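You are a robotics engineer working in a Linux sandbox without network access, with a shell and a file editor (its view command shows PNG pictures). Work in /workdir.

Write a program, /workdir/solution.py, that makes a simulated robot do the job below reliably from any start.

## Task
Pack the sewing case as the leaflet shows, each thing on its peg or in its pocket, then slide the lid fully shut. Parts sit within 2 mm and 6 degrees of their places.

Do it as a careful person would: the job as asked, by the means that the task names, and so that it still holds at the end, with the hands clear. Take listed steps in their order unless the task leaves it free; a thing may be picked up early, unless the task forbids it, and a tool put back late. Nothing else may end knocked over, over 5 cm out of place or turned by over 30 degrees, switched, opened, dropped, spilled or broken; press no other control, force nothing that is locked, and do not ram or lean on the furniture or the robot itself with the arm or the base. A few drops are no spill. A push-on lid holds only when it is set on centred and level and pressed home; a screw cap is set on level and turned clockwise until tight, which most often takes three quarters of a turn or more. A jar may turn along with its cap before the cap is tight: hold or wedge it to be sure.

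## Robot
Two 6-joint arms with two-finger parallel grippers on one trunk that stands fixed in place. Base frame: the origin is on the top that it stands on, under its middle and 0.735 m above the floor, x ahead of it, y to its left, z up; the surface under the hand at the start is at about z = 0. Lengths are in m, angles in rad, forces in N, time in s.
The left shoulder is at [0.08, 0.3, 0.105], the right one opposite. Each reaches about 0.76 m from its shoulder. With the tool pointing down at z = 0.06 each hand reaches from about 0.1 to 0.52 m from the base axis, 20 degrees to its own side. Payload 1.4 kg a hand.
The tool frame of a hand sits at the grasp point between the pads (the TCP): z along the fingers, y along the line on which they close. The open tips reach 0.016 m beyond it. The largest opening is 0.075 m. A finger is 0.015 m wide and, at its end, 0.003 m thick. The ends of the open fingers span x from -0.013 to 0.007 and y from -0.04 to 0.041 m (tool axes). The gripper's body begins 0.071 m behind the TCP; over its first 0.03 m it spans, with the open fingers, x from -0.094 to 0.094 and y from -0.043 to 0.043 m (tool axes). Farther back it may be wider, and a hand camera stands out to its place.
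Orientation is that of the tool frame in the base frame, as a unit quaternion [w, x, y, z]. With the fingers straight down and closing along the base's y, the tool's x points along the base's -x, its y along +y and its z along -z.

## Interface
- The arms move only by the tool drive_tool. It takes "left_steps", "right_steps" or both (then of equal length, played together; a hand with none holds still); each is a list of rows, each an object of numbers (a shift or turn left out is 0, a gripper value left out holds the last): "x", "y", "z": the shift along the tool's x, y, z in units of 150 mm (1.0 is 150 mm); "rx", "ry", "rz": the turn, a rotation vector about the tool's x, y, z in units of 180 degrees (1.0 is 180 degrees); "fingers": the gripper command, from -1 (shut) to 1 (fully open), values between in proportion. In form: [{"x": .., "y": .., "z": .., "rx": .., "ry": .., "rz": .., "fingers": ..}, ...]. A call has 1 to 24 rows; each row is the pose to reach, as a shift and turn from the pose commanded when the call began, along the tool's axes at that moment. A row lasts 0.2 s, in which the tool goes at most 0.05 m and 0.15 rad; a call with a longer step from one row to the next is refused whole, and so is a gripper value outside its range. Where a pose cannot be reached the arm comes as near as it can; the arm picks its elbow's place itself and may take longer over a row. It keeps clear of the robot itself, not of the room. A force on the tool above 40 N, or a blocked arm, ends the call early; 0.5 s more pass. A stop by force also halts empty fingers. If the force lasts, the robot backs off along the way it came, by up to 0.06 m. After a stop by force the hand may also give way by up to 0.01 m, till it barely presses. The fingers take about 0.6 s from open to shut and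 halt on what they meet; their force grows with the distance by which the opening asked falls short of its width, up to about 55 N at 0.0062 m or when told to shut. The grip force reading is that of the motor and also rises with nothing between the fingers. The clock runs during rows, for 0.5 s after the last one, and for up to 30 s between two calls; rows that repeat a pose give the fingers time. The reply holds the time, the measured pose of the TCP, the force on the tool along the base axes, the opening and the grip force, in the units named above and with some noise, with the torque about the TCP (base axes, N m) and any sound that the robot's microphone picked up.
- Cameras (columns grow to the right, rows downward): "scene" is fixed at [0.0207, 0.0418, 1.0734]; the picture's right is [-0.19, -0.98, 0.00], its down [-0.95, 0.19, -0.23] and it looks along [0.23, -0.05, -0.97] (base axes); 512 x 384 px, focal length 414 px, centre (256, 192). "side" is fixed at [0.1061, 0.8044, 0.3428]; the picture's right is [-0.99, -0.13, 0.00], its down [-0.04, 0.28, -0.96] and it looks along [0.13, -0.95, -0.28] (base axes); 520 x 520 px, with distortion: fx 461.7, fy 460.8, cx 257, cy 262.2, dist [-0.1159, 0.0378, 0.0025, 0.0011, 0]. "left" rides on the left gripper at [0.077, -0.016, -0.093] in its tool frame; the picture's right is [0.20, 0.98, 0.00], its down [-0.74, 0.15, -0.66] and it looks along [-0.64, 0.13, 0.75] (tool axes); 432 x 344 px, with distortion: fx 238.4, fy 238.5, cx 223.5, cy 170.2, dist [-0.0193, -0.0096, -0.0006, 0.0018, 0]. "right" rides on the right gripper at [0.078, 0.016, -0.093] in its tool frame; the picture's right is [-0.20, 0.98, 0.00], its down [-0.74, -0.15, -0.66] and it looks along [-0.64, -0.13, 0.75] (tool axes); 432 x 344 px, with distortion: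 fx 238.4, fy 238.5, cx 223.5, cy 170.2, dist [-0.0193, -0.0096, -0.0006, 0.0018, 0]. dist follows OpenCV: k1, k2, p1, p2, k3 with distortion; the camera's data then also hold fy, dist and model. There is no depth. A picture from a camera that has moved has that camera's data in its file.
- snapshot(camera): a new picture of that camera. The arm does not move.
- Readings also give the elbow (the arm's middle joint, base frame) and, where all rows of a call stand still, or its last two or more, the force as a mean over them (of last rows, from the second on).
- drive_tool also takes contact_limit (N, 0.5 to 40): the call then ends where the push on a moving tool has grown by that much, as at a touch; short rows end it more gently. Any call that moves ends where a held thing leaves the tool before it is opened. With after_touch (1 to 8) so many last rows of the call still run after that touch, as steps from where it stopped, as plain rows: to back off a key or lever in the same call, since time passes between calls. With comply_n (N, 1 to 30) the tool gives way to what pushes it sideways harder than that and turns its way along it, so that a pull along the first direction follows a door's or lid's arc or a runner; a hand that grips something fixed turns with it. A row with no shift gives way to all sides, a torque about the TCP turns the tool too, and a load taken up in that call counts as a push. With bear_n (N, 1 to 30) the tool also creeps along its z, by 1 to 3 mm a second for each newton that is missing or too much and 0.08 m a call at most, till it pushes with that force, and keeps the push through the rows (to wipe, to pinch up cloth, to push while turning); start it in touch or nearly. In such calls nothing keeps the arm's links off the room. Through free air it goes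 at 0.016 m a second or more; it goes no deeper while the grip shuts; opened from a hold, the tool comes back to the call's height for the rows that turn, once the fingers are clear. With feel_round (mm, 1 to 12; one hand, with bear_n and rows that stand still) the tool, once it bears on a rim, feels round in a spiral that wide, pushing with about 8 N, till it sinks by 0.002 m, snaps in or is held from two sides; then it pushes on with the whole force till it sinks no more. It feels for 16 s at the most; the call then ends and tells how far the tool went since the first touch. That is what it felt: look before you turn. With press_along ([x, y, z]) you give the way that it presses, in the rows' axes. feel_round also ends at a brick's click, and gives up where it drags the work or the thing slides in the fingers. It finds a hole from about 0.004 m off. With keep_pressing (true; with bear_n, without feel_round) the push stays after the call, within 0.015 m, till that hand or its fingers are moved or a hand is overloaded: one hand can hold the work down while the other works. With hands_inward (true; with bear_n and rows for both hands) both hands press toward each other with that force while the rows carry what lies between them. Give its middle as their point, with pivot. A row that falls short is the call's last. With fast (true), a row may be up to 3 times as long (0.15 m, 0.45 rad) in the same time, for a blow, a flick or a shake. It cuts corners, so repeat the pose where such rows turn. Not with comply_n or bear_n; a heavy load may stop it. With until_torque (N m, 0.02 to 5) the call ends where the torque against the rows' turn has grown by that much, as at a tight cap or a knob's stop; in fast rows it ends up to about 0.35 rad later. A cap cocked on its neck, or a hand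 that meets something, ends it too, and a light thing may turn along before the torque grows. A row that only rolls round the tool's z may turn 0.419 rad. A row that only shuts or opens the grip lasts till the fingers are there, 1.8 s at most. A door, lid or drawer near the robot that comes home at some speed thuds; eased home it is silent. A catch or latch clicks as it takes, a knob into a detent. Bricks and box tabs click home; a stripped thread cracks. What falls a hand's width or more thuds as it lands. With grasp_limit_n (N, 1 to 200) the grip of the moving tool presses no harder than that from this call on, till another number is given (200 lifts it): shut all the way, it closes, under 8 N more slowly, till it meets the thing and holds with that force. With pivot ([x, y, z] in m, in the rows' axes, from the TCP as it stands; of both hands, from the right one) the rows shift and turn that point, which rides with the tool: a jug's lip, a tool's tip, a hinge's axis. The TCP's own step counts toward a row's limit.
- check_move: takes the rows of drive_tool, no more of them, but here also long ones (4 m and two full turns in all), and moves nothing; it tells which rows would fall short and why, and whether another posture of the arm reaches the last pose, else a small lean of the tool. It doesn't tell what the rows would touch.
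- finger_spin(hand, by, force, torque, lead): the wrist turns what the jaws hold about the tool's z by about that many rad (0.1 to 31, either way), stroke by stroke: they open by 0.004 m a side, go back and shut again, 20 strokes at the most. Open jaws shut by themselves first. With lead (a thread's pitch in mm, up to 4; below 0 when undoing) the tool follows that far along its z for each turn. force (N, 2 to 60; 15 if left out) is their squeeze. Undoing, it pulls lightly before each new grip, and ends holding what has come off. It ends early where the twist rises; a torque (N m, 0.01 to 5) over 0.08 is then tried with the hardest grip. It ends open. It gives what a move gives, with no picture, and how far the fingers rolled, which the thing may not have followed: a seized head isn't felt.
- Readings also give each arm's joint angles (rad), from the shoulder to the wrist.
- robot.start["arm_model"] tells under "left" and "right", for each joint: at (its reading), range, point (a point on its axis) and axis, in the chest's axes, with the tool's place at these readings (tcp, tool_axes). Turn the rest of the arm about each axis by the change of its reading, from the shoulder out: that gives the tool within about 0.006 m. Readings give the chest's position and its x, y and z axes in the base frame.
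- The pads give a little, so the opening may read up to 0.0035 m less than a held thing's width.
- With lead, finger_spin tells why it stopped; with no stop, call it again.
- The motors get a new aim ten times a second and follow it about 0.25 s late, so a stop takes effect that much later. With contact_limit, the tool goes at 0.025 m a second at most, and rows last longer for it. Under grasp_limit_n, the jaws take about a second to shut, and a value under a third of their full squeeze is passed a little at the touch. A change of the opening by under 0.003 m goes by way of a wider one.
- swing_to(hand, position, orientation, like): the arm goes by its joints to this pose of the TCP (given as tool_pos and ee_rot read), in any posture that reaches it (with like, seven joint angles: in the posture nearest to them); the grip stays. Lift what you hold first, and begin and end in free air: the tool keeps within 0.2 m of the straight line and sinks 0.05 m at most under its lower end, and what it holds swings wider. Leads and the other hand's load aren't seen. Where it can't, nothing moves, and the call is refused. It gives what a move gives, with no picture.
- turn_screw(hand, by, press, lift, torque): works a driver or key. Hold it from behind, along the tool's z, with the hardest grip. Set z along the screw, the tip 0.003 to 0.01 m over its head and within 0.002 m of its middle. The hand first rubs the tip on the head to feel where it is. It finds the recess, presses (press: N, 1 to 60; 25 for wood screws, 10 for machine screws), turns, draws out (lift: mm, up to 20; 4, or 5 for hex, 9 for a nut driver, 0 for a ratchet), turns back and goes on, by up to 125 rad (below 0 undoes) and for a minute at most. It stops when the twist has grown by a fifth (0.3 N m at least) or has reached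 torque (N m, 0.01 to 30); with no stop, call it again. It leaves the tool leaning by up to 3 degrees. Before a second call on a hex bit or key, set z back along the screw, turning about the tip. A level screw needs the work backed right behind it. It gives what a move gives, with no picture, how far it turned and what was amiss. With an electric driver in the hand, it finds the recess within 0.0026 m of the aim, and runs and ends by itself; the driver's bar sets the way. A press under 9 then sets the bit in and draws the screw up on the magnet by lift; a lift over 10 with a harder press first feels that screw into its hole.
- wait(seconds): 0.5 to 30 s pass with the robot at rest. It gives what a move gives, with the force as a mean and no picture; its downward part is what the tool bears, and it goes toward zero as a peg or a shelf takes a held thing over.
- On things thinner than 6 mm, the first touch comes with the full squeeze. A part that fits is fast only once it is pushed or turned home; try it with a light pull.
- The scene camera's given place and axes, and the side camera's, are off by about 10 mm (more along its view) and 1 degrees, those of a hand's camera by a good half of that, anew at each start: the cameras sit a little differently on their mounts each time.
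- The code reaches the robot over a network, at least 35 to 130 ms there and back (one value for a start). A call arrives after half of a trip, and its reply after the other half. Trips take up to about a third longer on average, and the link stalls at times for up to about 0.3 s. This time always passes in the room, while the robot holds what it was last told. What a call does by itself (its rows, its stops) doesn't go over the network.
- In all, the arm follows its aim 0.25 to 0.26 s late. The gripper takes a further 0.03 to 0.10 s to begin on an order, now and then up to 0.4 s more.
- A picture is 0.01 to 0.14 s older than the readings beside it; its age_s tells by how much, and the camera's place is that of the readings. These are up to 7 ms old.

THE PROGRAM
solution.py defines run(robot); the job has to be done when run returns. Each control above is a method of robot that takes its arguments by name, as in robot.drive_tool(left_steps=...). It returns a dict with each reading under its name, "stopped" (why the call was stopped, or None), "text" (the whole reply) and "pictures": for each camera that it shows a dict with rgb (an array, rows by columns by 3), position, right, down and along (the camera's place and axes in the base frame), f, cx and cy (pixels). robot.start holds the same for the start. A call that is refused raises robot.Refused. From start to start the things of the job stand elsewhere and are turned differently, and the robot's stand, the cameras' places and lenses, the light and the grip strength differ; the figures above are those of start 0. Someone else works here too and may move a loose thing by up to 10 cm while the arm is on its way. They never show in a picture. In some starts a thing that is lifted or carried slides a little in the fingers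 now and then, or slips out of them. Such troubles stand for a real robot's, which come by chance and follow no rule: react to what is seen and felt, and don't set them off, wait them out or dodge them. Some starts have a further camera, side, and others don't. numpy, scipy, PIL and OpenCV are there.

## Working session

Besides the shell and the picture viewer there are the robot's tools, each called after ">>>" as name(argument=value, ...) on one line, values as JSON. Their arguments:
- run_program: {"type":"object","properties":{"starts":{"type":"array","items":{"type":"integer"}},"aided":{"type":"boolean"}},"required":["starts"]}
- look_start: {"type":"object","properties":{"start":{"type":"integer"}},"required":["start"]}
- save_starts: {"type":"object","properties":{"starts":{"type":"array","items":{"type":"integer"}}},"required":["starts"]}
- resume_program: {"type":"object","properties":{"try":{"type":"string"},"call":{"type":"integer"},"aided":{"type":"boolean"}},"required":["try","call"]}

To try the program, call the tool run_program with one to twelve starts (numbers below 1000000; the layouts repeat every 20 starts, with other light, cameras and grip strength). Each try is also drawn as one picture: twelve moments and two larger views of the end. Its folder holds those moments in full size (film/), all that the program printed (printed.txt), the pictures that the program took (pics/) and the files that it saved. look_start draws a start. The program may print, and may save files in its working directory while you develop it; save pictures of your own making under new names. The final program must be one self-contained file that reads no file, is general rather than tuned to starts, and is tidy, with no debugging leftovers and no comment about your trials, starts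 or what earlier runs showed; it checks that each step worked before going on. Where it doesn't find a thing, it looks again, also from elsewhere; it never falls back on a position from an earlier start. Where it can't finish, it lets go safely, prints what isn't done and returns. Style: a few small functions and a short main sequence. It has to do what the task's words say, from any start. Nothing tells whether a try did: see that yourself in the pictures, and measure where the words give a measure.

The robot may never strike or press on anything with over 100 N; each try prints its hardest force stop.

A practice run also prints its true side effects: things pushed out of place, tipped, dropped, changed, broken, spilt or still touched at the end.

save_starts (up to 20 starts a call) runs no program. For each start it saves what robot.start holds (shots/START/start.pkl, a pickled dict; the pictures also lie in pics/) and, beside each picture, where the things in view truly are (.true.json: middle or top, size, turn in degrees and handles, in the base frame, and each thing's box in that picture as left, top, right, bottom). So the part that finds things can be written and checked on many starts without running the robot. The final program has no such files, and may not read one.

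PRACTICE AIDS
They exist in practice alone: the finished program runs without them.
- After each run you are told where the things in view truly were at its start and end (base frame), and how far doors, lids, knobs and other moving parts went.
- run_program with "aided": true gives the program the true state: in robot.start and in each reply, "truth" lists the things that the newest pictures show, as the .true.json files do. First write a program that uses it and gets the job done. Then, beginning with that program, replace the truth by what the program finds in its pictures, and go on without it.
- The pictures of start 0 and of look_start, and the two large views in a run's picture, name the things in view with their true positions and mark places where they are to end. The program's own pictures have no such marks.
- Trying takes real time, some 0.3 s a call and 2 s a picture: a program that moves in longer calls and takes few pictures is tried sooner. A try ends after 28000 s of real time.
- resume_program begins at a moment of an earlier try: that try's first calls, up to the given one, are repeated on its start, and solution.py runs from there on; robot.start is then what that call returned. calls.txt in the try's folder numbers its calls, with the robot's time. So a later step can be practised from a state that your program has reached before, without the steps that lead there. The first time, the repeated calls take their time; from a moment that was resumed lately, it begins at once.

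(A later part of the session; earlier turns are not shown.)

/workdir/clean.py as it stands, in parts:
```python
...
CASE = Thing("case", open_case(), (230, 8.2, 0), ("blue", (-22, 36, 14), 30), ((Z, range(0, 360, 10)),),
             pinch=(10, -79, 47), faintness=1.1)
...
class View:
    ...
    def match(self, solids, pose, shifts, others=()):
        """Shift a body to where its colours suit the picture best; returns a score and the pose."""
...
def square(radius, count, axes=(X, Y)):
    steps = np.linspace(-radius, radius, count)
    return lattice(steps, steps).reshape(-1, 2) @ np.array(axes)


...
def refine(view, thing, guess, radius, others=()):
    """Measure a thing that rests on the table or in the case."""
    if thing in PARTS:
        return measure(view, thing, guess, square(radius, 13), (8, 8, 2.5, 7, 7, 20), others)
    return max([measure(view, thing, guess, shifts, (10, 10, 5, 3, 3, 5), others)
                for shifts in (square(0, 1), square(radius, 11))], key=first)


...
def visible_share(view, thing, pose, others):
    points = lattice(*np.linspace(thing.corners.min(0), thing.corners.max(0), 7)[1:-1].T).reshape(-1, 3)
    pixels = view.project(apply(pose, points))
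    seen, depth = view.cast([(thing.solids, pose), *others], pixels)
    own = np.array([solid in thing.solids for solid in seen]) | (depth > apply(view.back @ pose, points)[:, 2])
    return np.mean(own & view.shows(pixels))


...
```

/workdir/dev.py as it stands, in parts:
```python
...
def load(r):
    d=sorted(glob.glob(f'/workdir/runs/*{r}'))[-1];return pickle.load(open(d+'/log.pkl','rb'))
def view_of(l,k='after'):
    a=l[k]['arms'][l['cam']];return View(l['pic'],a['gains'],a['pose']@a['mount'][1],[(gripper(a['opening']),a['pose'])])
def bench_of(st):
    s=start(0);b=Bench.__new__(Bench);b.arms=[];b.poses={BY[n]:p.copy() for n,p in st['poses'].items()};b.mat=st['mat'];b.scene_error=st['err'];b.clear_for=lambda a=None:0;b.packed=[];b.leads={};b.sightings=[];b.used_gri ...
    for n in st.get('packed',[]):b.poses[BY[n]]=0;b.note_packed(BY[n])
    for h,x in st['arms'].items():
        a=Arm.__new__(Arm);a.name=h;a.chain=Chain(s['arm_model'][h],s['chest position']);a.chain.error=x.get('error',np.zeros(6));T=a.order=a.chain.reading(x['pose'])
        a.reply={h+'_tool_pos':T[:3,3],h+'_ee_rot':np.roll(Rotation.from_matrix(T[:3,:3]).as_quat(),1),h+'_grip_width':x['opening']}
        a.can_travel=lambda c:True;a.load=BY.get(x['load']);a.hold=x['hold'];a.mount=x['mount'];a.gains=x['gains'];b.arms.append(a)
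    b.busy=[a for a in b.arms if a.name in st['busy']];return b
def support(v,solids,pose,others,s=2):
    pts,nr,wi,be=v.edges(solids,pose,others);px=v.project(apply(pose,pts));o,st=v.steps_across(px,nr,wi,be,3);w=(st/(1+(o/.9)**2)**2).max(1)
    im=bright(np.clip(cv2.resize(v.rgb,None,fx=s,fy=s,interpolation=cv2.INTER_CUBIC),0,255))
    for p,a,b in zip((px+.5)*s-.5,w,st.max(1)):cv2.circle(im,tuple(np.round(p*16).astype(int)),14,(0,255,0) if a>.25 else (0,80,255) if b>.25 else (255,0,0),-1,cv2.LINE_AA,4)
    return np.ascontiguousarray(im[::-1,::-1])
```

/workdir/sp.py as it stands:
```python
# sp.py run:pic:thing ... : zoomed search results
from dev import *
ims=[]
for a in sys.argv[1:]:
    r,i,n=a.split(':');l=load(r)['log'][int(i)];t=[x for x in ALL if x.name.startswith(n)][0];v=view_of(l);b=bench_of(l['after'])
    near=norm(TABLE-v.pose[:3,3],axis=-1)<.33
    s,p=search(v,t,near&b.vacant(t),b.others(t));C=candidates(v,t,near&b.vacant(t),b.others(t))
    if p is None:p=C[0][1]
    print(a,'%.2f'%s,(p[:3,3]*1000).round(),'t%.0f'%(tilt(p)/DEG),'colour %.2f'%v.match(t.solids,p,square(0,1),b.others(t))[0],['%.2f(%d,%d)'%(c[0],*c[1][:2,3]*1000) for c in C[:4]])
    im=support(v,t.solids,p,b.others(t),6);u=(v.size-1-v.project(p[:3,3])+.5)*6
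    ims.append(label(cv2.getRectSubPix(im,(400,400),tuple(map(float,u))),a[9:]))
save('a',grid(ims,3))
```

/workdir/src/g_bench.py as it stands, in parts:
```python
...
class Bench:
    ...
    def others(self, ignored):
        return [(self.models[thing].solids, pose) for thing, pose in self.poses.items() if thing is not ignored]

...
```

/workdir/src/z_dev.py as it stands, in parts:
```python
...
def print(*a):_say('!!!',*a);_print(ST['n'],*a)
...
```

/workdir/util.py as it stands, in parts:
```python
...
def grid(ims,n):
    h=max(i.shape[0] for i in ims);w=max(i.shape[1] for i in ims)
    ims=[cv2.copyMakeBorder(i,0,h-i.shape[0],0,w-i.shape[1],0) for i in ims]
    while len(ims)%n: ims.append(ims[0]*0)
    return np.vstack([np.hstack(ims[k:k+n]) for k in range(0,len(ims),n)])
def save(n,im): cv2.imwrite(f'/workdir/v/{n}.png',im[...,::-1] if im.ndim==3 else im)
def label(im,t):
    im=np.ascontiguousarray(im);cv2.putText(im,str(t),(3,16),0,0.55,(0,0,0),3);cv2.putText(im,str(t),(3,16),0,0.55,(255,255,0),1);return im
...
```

View /workdir/v/a.png

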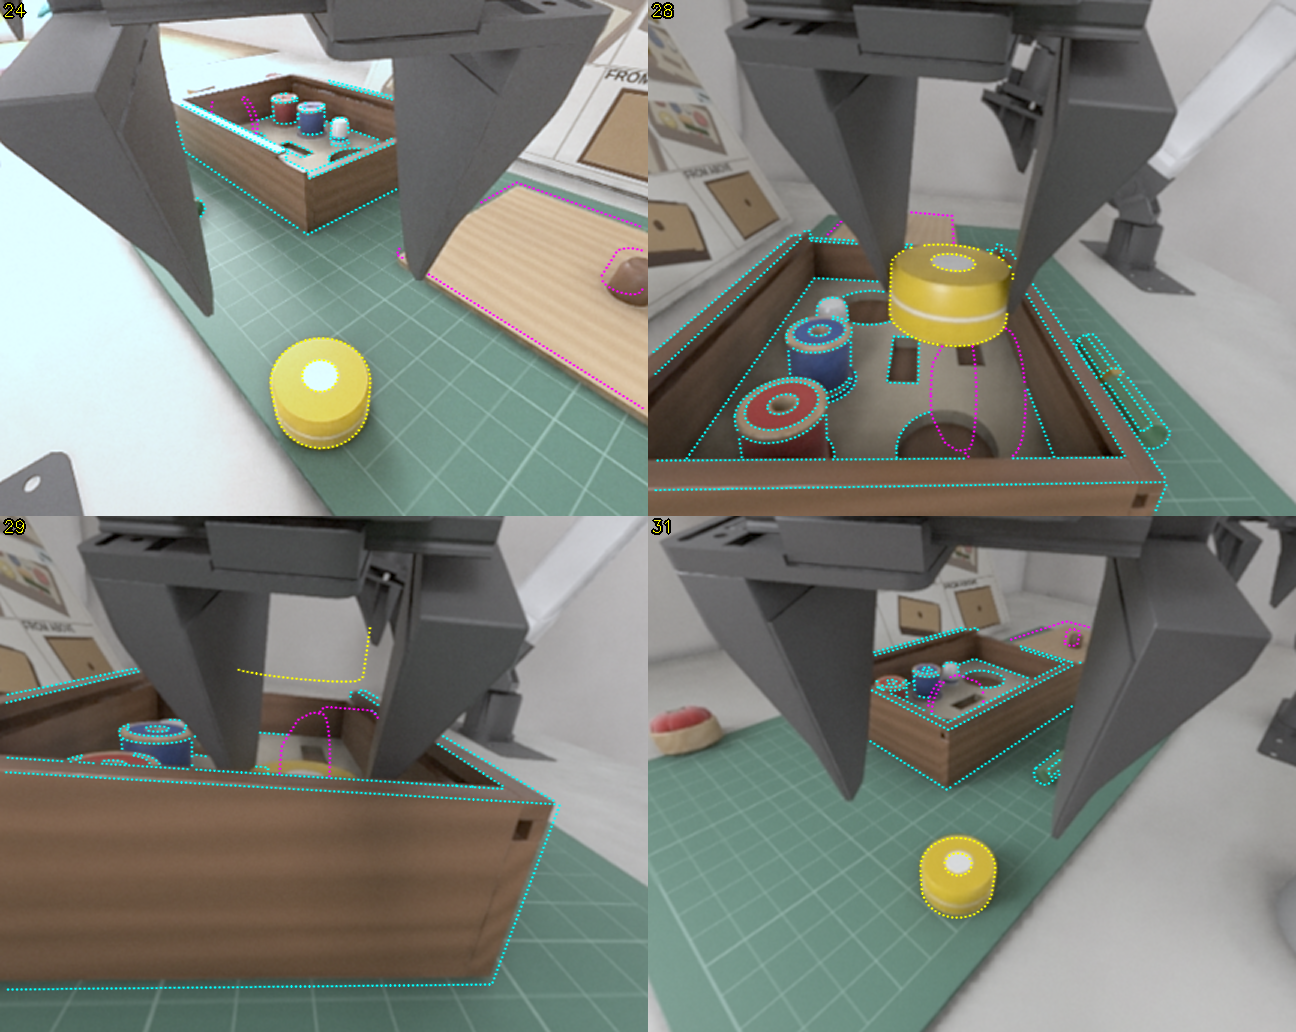

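```bash
cd /workdir && export OMP_NUM_THREADS=1; grep -B4 "pincushion True" runs/024_start59/trace.txt | head; ls -d runs/024* runs/023* | sed 's/runs.//' | tr '\n' ' ' > R2; time python3 pb.py $(cat R2)
```

```text
 21 locate needle case
 24 pic 6 right
 24   track case True 0.72 [351.2 -31.5   6.8] h-91 t0.8
 24   spot needle case True 0.66 [215.9 -17.8  13. ] h89 t2.7
 24   spot pincushion True 0.47 [323.6  15.9  46.4] h90 t89.4
lid 107 med 0.64 low 0.09@41:48 0.49@56:16 0.52@56:21 | false 0.60@58:1 0.63@46:1 0.64@52:1 | miss 41:53 42:49 43:55 44:49 46:51 | held 0.46@53:47 0.46@42:44 | tilt
red reel 41 med 0.67 low 0.33@46:10 0.40@55:14 0.45@55:7 | false 0.28@48:7 0.39@59:7 0.42@42:5 | miss | held 0.63@56:9 0.65@56:8 | tilt 93:0.33@46:10
blue reel 49 med 0.62 low 0.19@53:4 0.20@70:4 0.29@55:21 | false 0.21@52:3 0.51@59:1 0.54@48:1 | miss | held 0.60@70:15 0.61@47:14 | tilt 90:0.19@53:4 86:0.20@70:4 66:0.29@55:21 7:0.50@55:24
thimble 55 med 0.82 low 0.21@47:5 0.34@58:19 0.34@45:6 | false 0.40@55:23 0.42@55:6 0.50@48:22 | miss 48:22 | held 0.44@48:23 0.53@51:21 | tilt 90:0.21@47:5 87:0.34@45:6
tape 53 med 0.80 low 0.25@48:31 0.25@48:29 0.47@53:4 | false 0.13@59:13 0.16@45:11 0.18@48:16 | miss | held 0.00@59:29 0.58@50:27 | tilt 89:0.25@48:31 91:0.25@48:29 90:0.50@44:19 75:0.76@55:24 73:0.79@58:1
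pincushion 56 med 0.66 low 0.21@59:13 0.59@45:31 0.60@41:25 | false 0.40@53:5 0.42@51:18 0.46@56:4 | miss | held 0.54@41:27 0.55@48:37 | tilt 70:0.21@59:13
wax 79 med 0.83 low 0.15@53:18 0.37@51:13 0.45@45:5 | false 0.21@45:16 0.27@47:13 0.28@70:6 | miss | held 0.60@47:35 0.65@45:38 | tilt 12:0.45@45:5 92:0.54@48:12 12:0.59@45:21 92:0.65@48:7 113:0.67@51:7
needle case 75 med 0.73 low 0.21@47:33 0.28@52:30 0.33@70:37 | false 0.29@70:34 0.32@55:23 0.43@43:5 | miss 51:4 | held 0.45@70:43 0.51@48:49 | tilt 9:0.46@45:26 7:0.55@47:6 7:0.71@43:4
real	7m27.399s
user	13m54.199s
sys	0m43.851s
```

```bash
cd /workdir && export OMP_NUM_THREADS=1; sed -i "s/b.others(t),6);u=(v.size-1-v.project(p\[:3,3\])+.5)\*6/b.others(t),4);u=(v.size-1-v.project(p[:3,3])+.5)*4/; s/(400,400)/(340,340)/; s/grid(ims,3)/grid(ims,4)/" sp.py; python3 sp.py 024_start59:1:blue 024_start48:1:blue 024_start48:22:thimble 024_start56:4:pin 024_start55:24:tape 024_start58:1:tape 023_start44:19:tape 024_start48:7:wax 024_start51:7:wax 023_start42:5:red 023_start43:5:needle 024_start55:6:thimble | cut -c1-75
```

```text
024_start59:1:blue 0.51 [235. -90.  17.] t2 colour 0.58 ['0.53(234,-87)', '
024_start48:1:blue 0.54 [229. -79.  27.] t4 colour 0.64 ['0.56(230,-82)', '
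024_start48:22:thimble 0.50 [454. 415.  11.] t91 colour 0.49 ['0.43(400,206
024_start56:4:pin 0.46 [ 349. -166.   30.] t91 colour 0.70 ['0.58(344,-161)
024_start55:24:tape 0.76 [ 194. -133.   24.] t75 colour 0.83 ['0.81(192,-13
024_start58:1:tape 0.79 [ 243. -135.   26.] t73 colour 0.84 ['0.76(244,-129
023_start44:19:tape 0.50 [ 204. -158.   26.] t90 colour 0.72 ['0.65(206,-15
024_start48:7:wax 0.65 [432. 325.  26.] t92 colour 0.64 ['0.62(435,331)', '
024_start51:7:wax 0.67 [418. 357.  11.] t114 colour 0.90 ['0.73(416,354)', 
023_start42:5:red 0.42 [147.  59.  19.] t84 colour 0.67 ['0.64(150,59)', '0
023_start43:5:needle 0.43 [208. 169.  12.] t3 colour 0.44 ['0.54(214,170)',
024_start55:6:thimble 0.42 [476. 431.  14.] t90 colour 0.39 ['0.42(481,435)
```

View /workdir/v/a.png

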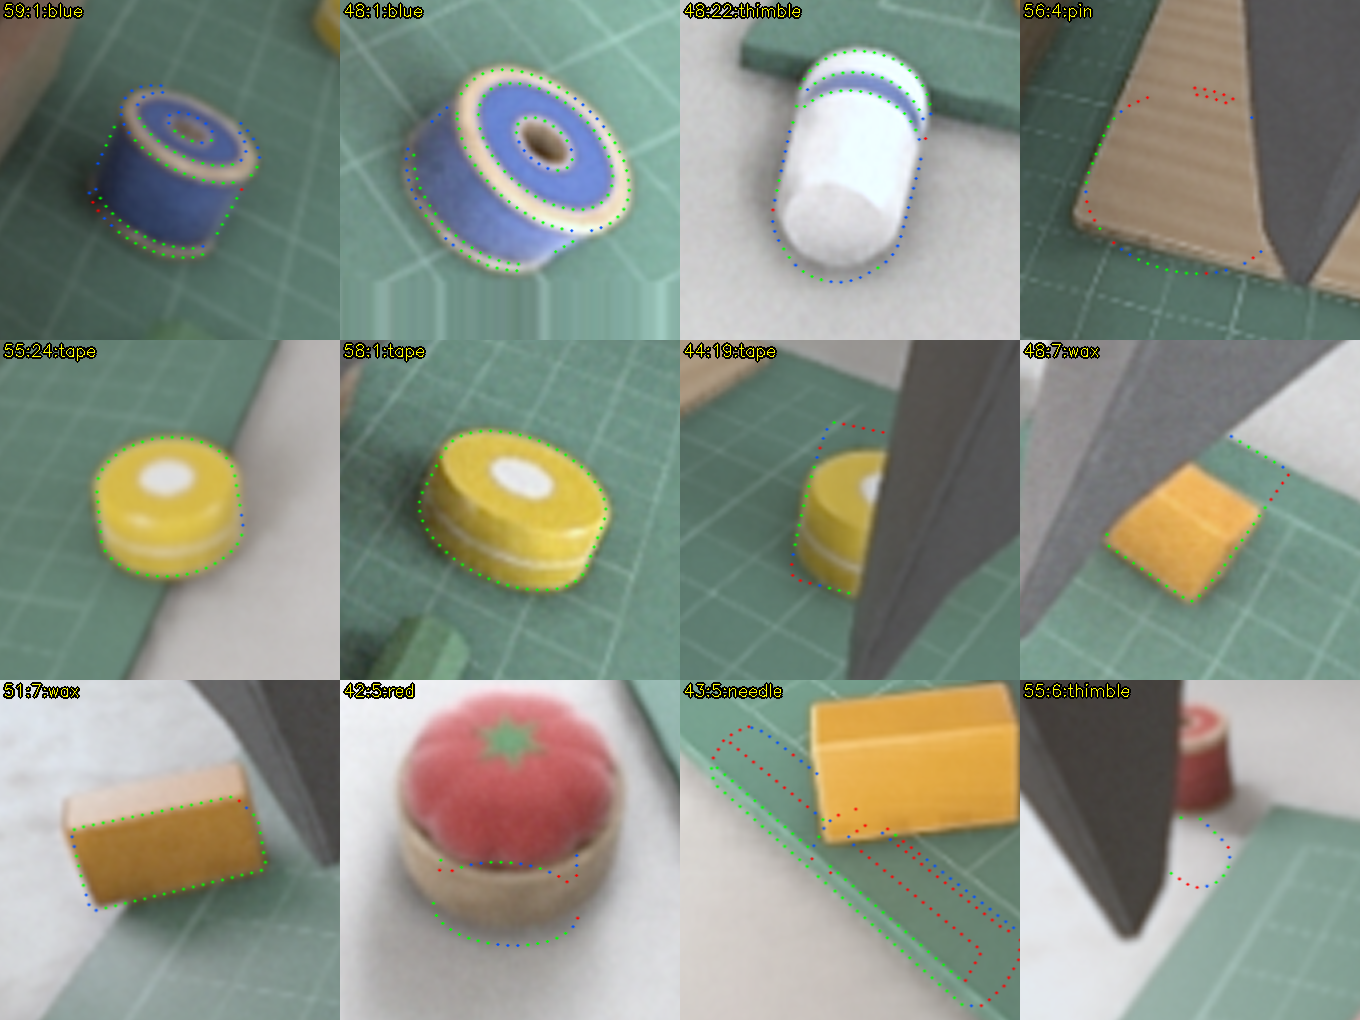

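```bash
cd /workdir && for r in 45 48; do grep -B7 -A9 "missed" runs/024_start$r/trace.txt | grep -v "track case\|cal \|locate\|pic" | cut -c1-90; echo; done; grep -B8 -A16 "missed" runs/024_start53/trace.txt | grep -v "track case\|cal \|locate\|pic"| cut -c1-90;  awk '/===== lid/{p=1} p' runs/024_start53/trace.txt | grep -v "cal \|settle\|miss"| head -42 | cut -c1-90; grep -B3 -A12 "left the tool" runs/024_start52/trace.txt | cut -c1-110
```

```text
 29 ===== red reel cpu 24
 30  grip left [384.9 235.4  31.3] h165 t60.0 open 46 cost 0.4
 32   spot red reel True 0.69 [383.3 236.7  17.1] h3 t1.0
 33  grip left [383.3 236.7  32.1] h165 t60.0 open 46 cost 0.4
 38    settle 1 [ 0.1 -0.  -0.2]
 41 !!! Trying again: the fingers missed the red reel
 47   spot red reel True 0.69 [307.3 274.7  16.8] h-1 t2.8
 48  grip left [307.3 274.7  31.8] h180 t60.0 open 46 cost 0.4

 31 ===== red reel cpu 24
 32  grip left [232.  350.7  37.8] h-165 t60.0 open 46 cost 0.3
 34   spot red reel True 0.68 [229.7 353.2  21.6] h-3 t1.0
 35  grip left [229.7 353.2  36.6] h-165 t60.0 open 46 cost 0.3
 38    settle 1 [-0.2 -0.3 -0.4]
 41 !!! Trying again: the fingers missed the red reel
 47   spot red reel True 0.74 [247.2 274.5  21.5] h1 t1.2
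 48  grip left [247.2 274.5  36.5] h165 t60.0 open 46 cost 0.3

179   seated pincushion True 0.59 [-0.2 -0.1 -0.1] h-1 t2.2
179 ===== wax cpu 51
180  grip left [382.  326.1  34.1] h-123 t90.0 open 32 cost 0.4
182   spot wax True 0.86 [389.4 325.4  18.5] h58 t0.6
183  grip left [389.4 325.4  32.5] h-122 t90.0 open 32 cost 0.4
186    settle 1 [ 0.1  0.8 -0.7]
189 !!! Trying again: the fingers missed the wax
195   spot wax True 0.91 [319.1 299.7  18.1] h56 t0.6
196  grip left [319.1 299.7  32.1] h-124 t90.0 open 32 cost 0.4
198   spot wax True 0.87 [319.2 299.   18.3] h57 t1.7
199  grip left [319.2 299.   32.3] h-123 t90.0 open 32 cost 0.4
202    settle 1 [0.3 0.1 0.1]
203  took wax w 15.8 [ 0.2  0.  14.1] axis [-0. -0.]
206   held 0.75 [ 1.   0.2 12.3] axis [ 0.9 -0.6]
251 ===== lid cpu 68
253  grip right [ 380.6 -249.5   31.1] h-146 t20.0 open 36 cost 0.1
255 pic 46 right
255   track lid True 0.59 [ 381.1 -241.1   21.6] h81 t1.6
256  grip right [ 378.6 -242.9   31.1] h-144 t20.0 open 36 cost 0.1
260  took lid w 20.8 [ 0.2  0.8 10.2] axis [-19.8   0.1]
263 pic 47 right
263   held 0.46 [ 2.5 -0.6  9.4] axis [-18.3  -0.6]
263   track case False 0.38 [369.9 125.6   8.5] h-87 t0.5
263   spot case False 0.38 [369.9 125.6   8.5] h-87 t0.5
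263   track case False 0.38 [369.9 125.6   8.5] h-87 t0.5
263 !!! Trying again: the case is not where it was
271 locate case
274 pic 48 right
274   track case False 0.51 [369.9 125.6   8.5] h-87 t0.5
274   spot case True 0.51 [368.3 118.4   8.7] h-85 t1.8
274 locate lid
277 pic 49 right
277   spot lid True 0.66 [ 380.7 -234.6   21.1] h81 t1.6
278  grip right [ 378.2 -236.4   30.6] h-144 t20.0 open 36 cost 1.6
280 pic 50 right
280   track lid True 0.60 [ 382.  -250.1   20.9] h79 t0.2
281  grip right [ 379.5 -251.9   30.3] h-146 t20.0 open 36 cost 1.6
285  took lid w 21.1 [ 0.3 -0.7  9.6] axis [-19.8   0.1]
288 pic 51 right
288   held 0.47 [ 1.1 -0.4  9.1] axis [-19.7   0.1]
288   track case False 0.39 [379.7 106.7   4.6] h-87 t0.1
288   track case False 0.39 [379.7 106.7   4.6] h-87 t0.1
288 !!! Trying again: the case is not where it was
296 locate case
299 pic 52 right
299   track case False 0.49 [379.7 106.7   4.6] h-87 t0.1
299   spot case True 0.49 [381.1 106.7   5.6] h-87 t0.5
299 locate lid
302 pic 53 right
302   spot lid True 0.68 [ 381.7 -248.9   21.4] h79 t0.7
303  grip right [ 378.6 -249.1   30.9] h-176 t20.0 open 36 cost 1.9
305 pic 54 right
305   track lid True 0.65 [ 379.3 -250.3   21.3] h79 t0.3
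306  grip right [ 376.2 -250.5   30.8] h-176 t20.0 open 36 cost 1.9
310  took lid w 21.1 [-0.7 -0.2  9.5] axis [-20.  -0.]
313 pic 55 right
282  grip right [ 336.7 -289.7   26.8] h-126 t20.0 open 36 cost 0.4
288    settle 4 [ 0.9  0.1 -0.1]
289  took lid w 21.0 [1.  0.8 9.7] axis [-20.4  -0.3]
290 STOPPED stopped in row 5 (right hand): the held thing left the tool; the commanded pose is now the measure
291 !!! Trying again: the right arm stopped: stopped in row 5 (right hand): the held thing left the tool; the 
291 locate case
294 pic 52 right
294   track case True 0.57 [363.9 -30.6   5. ] h-88 t0.2
294 locate lid
297 pic 53 right
297   spot lid True 0.67 [ 337.3 -290.    16.9] h99 t1.0
297 cal [-1.1  0.8 -0.5  1.5 -1.  -1.3] [ 0.4  0.1  0.2 -0.7  0.2  1.5] [364.9 -28.8   6. ] h-87 t0.1
298  grip right [ 335.5 -292.4   26.4] h-126 t20.0 open 36 cost 1.9
300 pic 54 right
300   track case False 0.48 [364.9 -28.8   6. ] h-87 t0.1
300   track case True 0.48 [363.7 -25.8   1.9] h-87 t0.2
300   track lid True 0.70 [ 339.3 -288.1   19. ] h99 t0.4
```

```bash
cd /workdir && export OMP_NUM_THREADS=1; grep "cal " runs/024_start53/trace.txt | tail -5; cat > cv_.py <<'E'
from dev import *
ims=[]
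for a in sys.argv[1:]:
    r,i=a.split(':');l=load(r)['log'][int(i)];v=view_of(l);b=bench_of(l['after'])
    s,T=refine(v,b.models[CASE],b.poses[CASE],.02,b.others(CASE));print(a,'%.2f'%s,'share %.2f'%visible_share(v,CASE,T,b.others(CASE)),'colour %.2f'%v.match(b.models[CASE].solids,T,square(0,1),b.others(CASE))[0])
    ims.append(label(support(v,b.models[CASE].solids,T,b.others(CASE),1.7),'%s %.2f'%(a[9:],s)))
save('a',grid(ims,2))
E
python3 cv_.py 024_start53:47 024_start53:48 024_start53:51 024_start53:55
```

```text
221 cal [ 1.1 -0.5  0.5 -3.4  1.3  1.6] [-0.7  1.3 -1.8  1.6  2.   1.8] [382.4 107.1   6.1] h-88 t0.3
251 cal [ 0.4 -0.5  0.5 -3.4  1.4  1.7] [0. 0. 0. 0. 0. 0.] [383.8 110.3   6. ] h-87 t0.1
277 cal [ 0.9 -0.5  0.5 -3.4  1.4  1.8] [-0.9  1.  -1.1  1.   1.6  0.6] [380.9 106.5   5.1] h-87 t0.3
302 cal [ 1.  -0.5  0.5 -3.4  1.4  1.8] [-0.8  1.1 -1.4  1.4  1.7  0.7] [380.3 106.    5.7] h-87 t0.3
330 cal [ 1.  -0.5  0.5 -3.4  1.4  1.8] [-0.8  1.1 -1.4  1.4  1.7  0.7] [380.3 106.    5.7] h-87 t0.3
024_start53:47 0.38 share 0.42 colour 0.43
024_start53:48 0.52 share 0.97 colour 0.52
024_start53:51 0.39 share 0.42 colour 0.40
024_start53:55 0.52 share 0.02 colour 0.45
```

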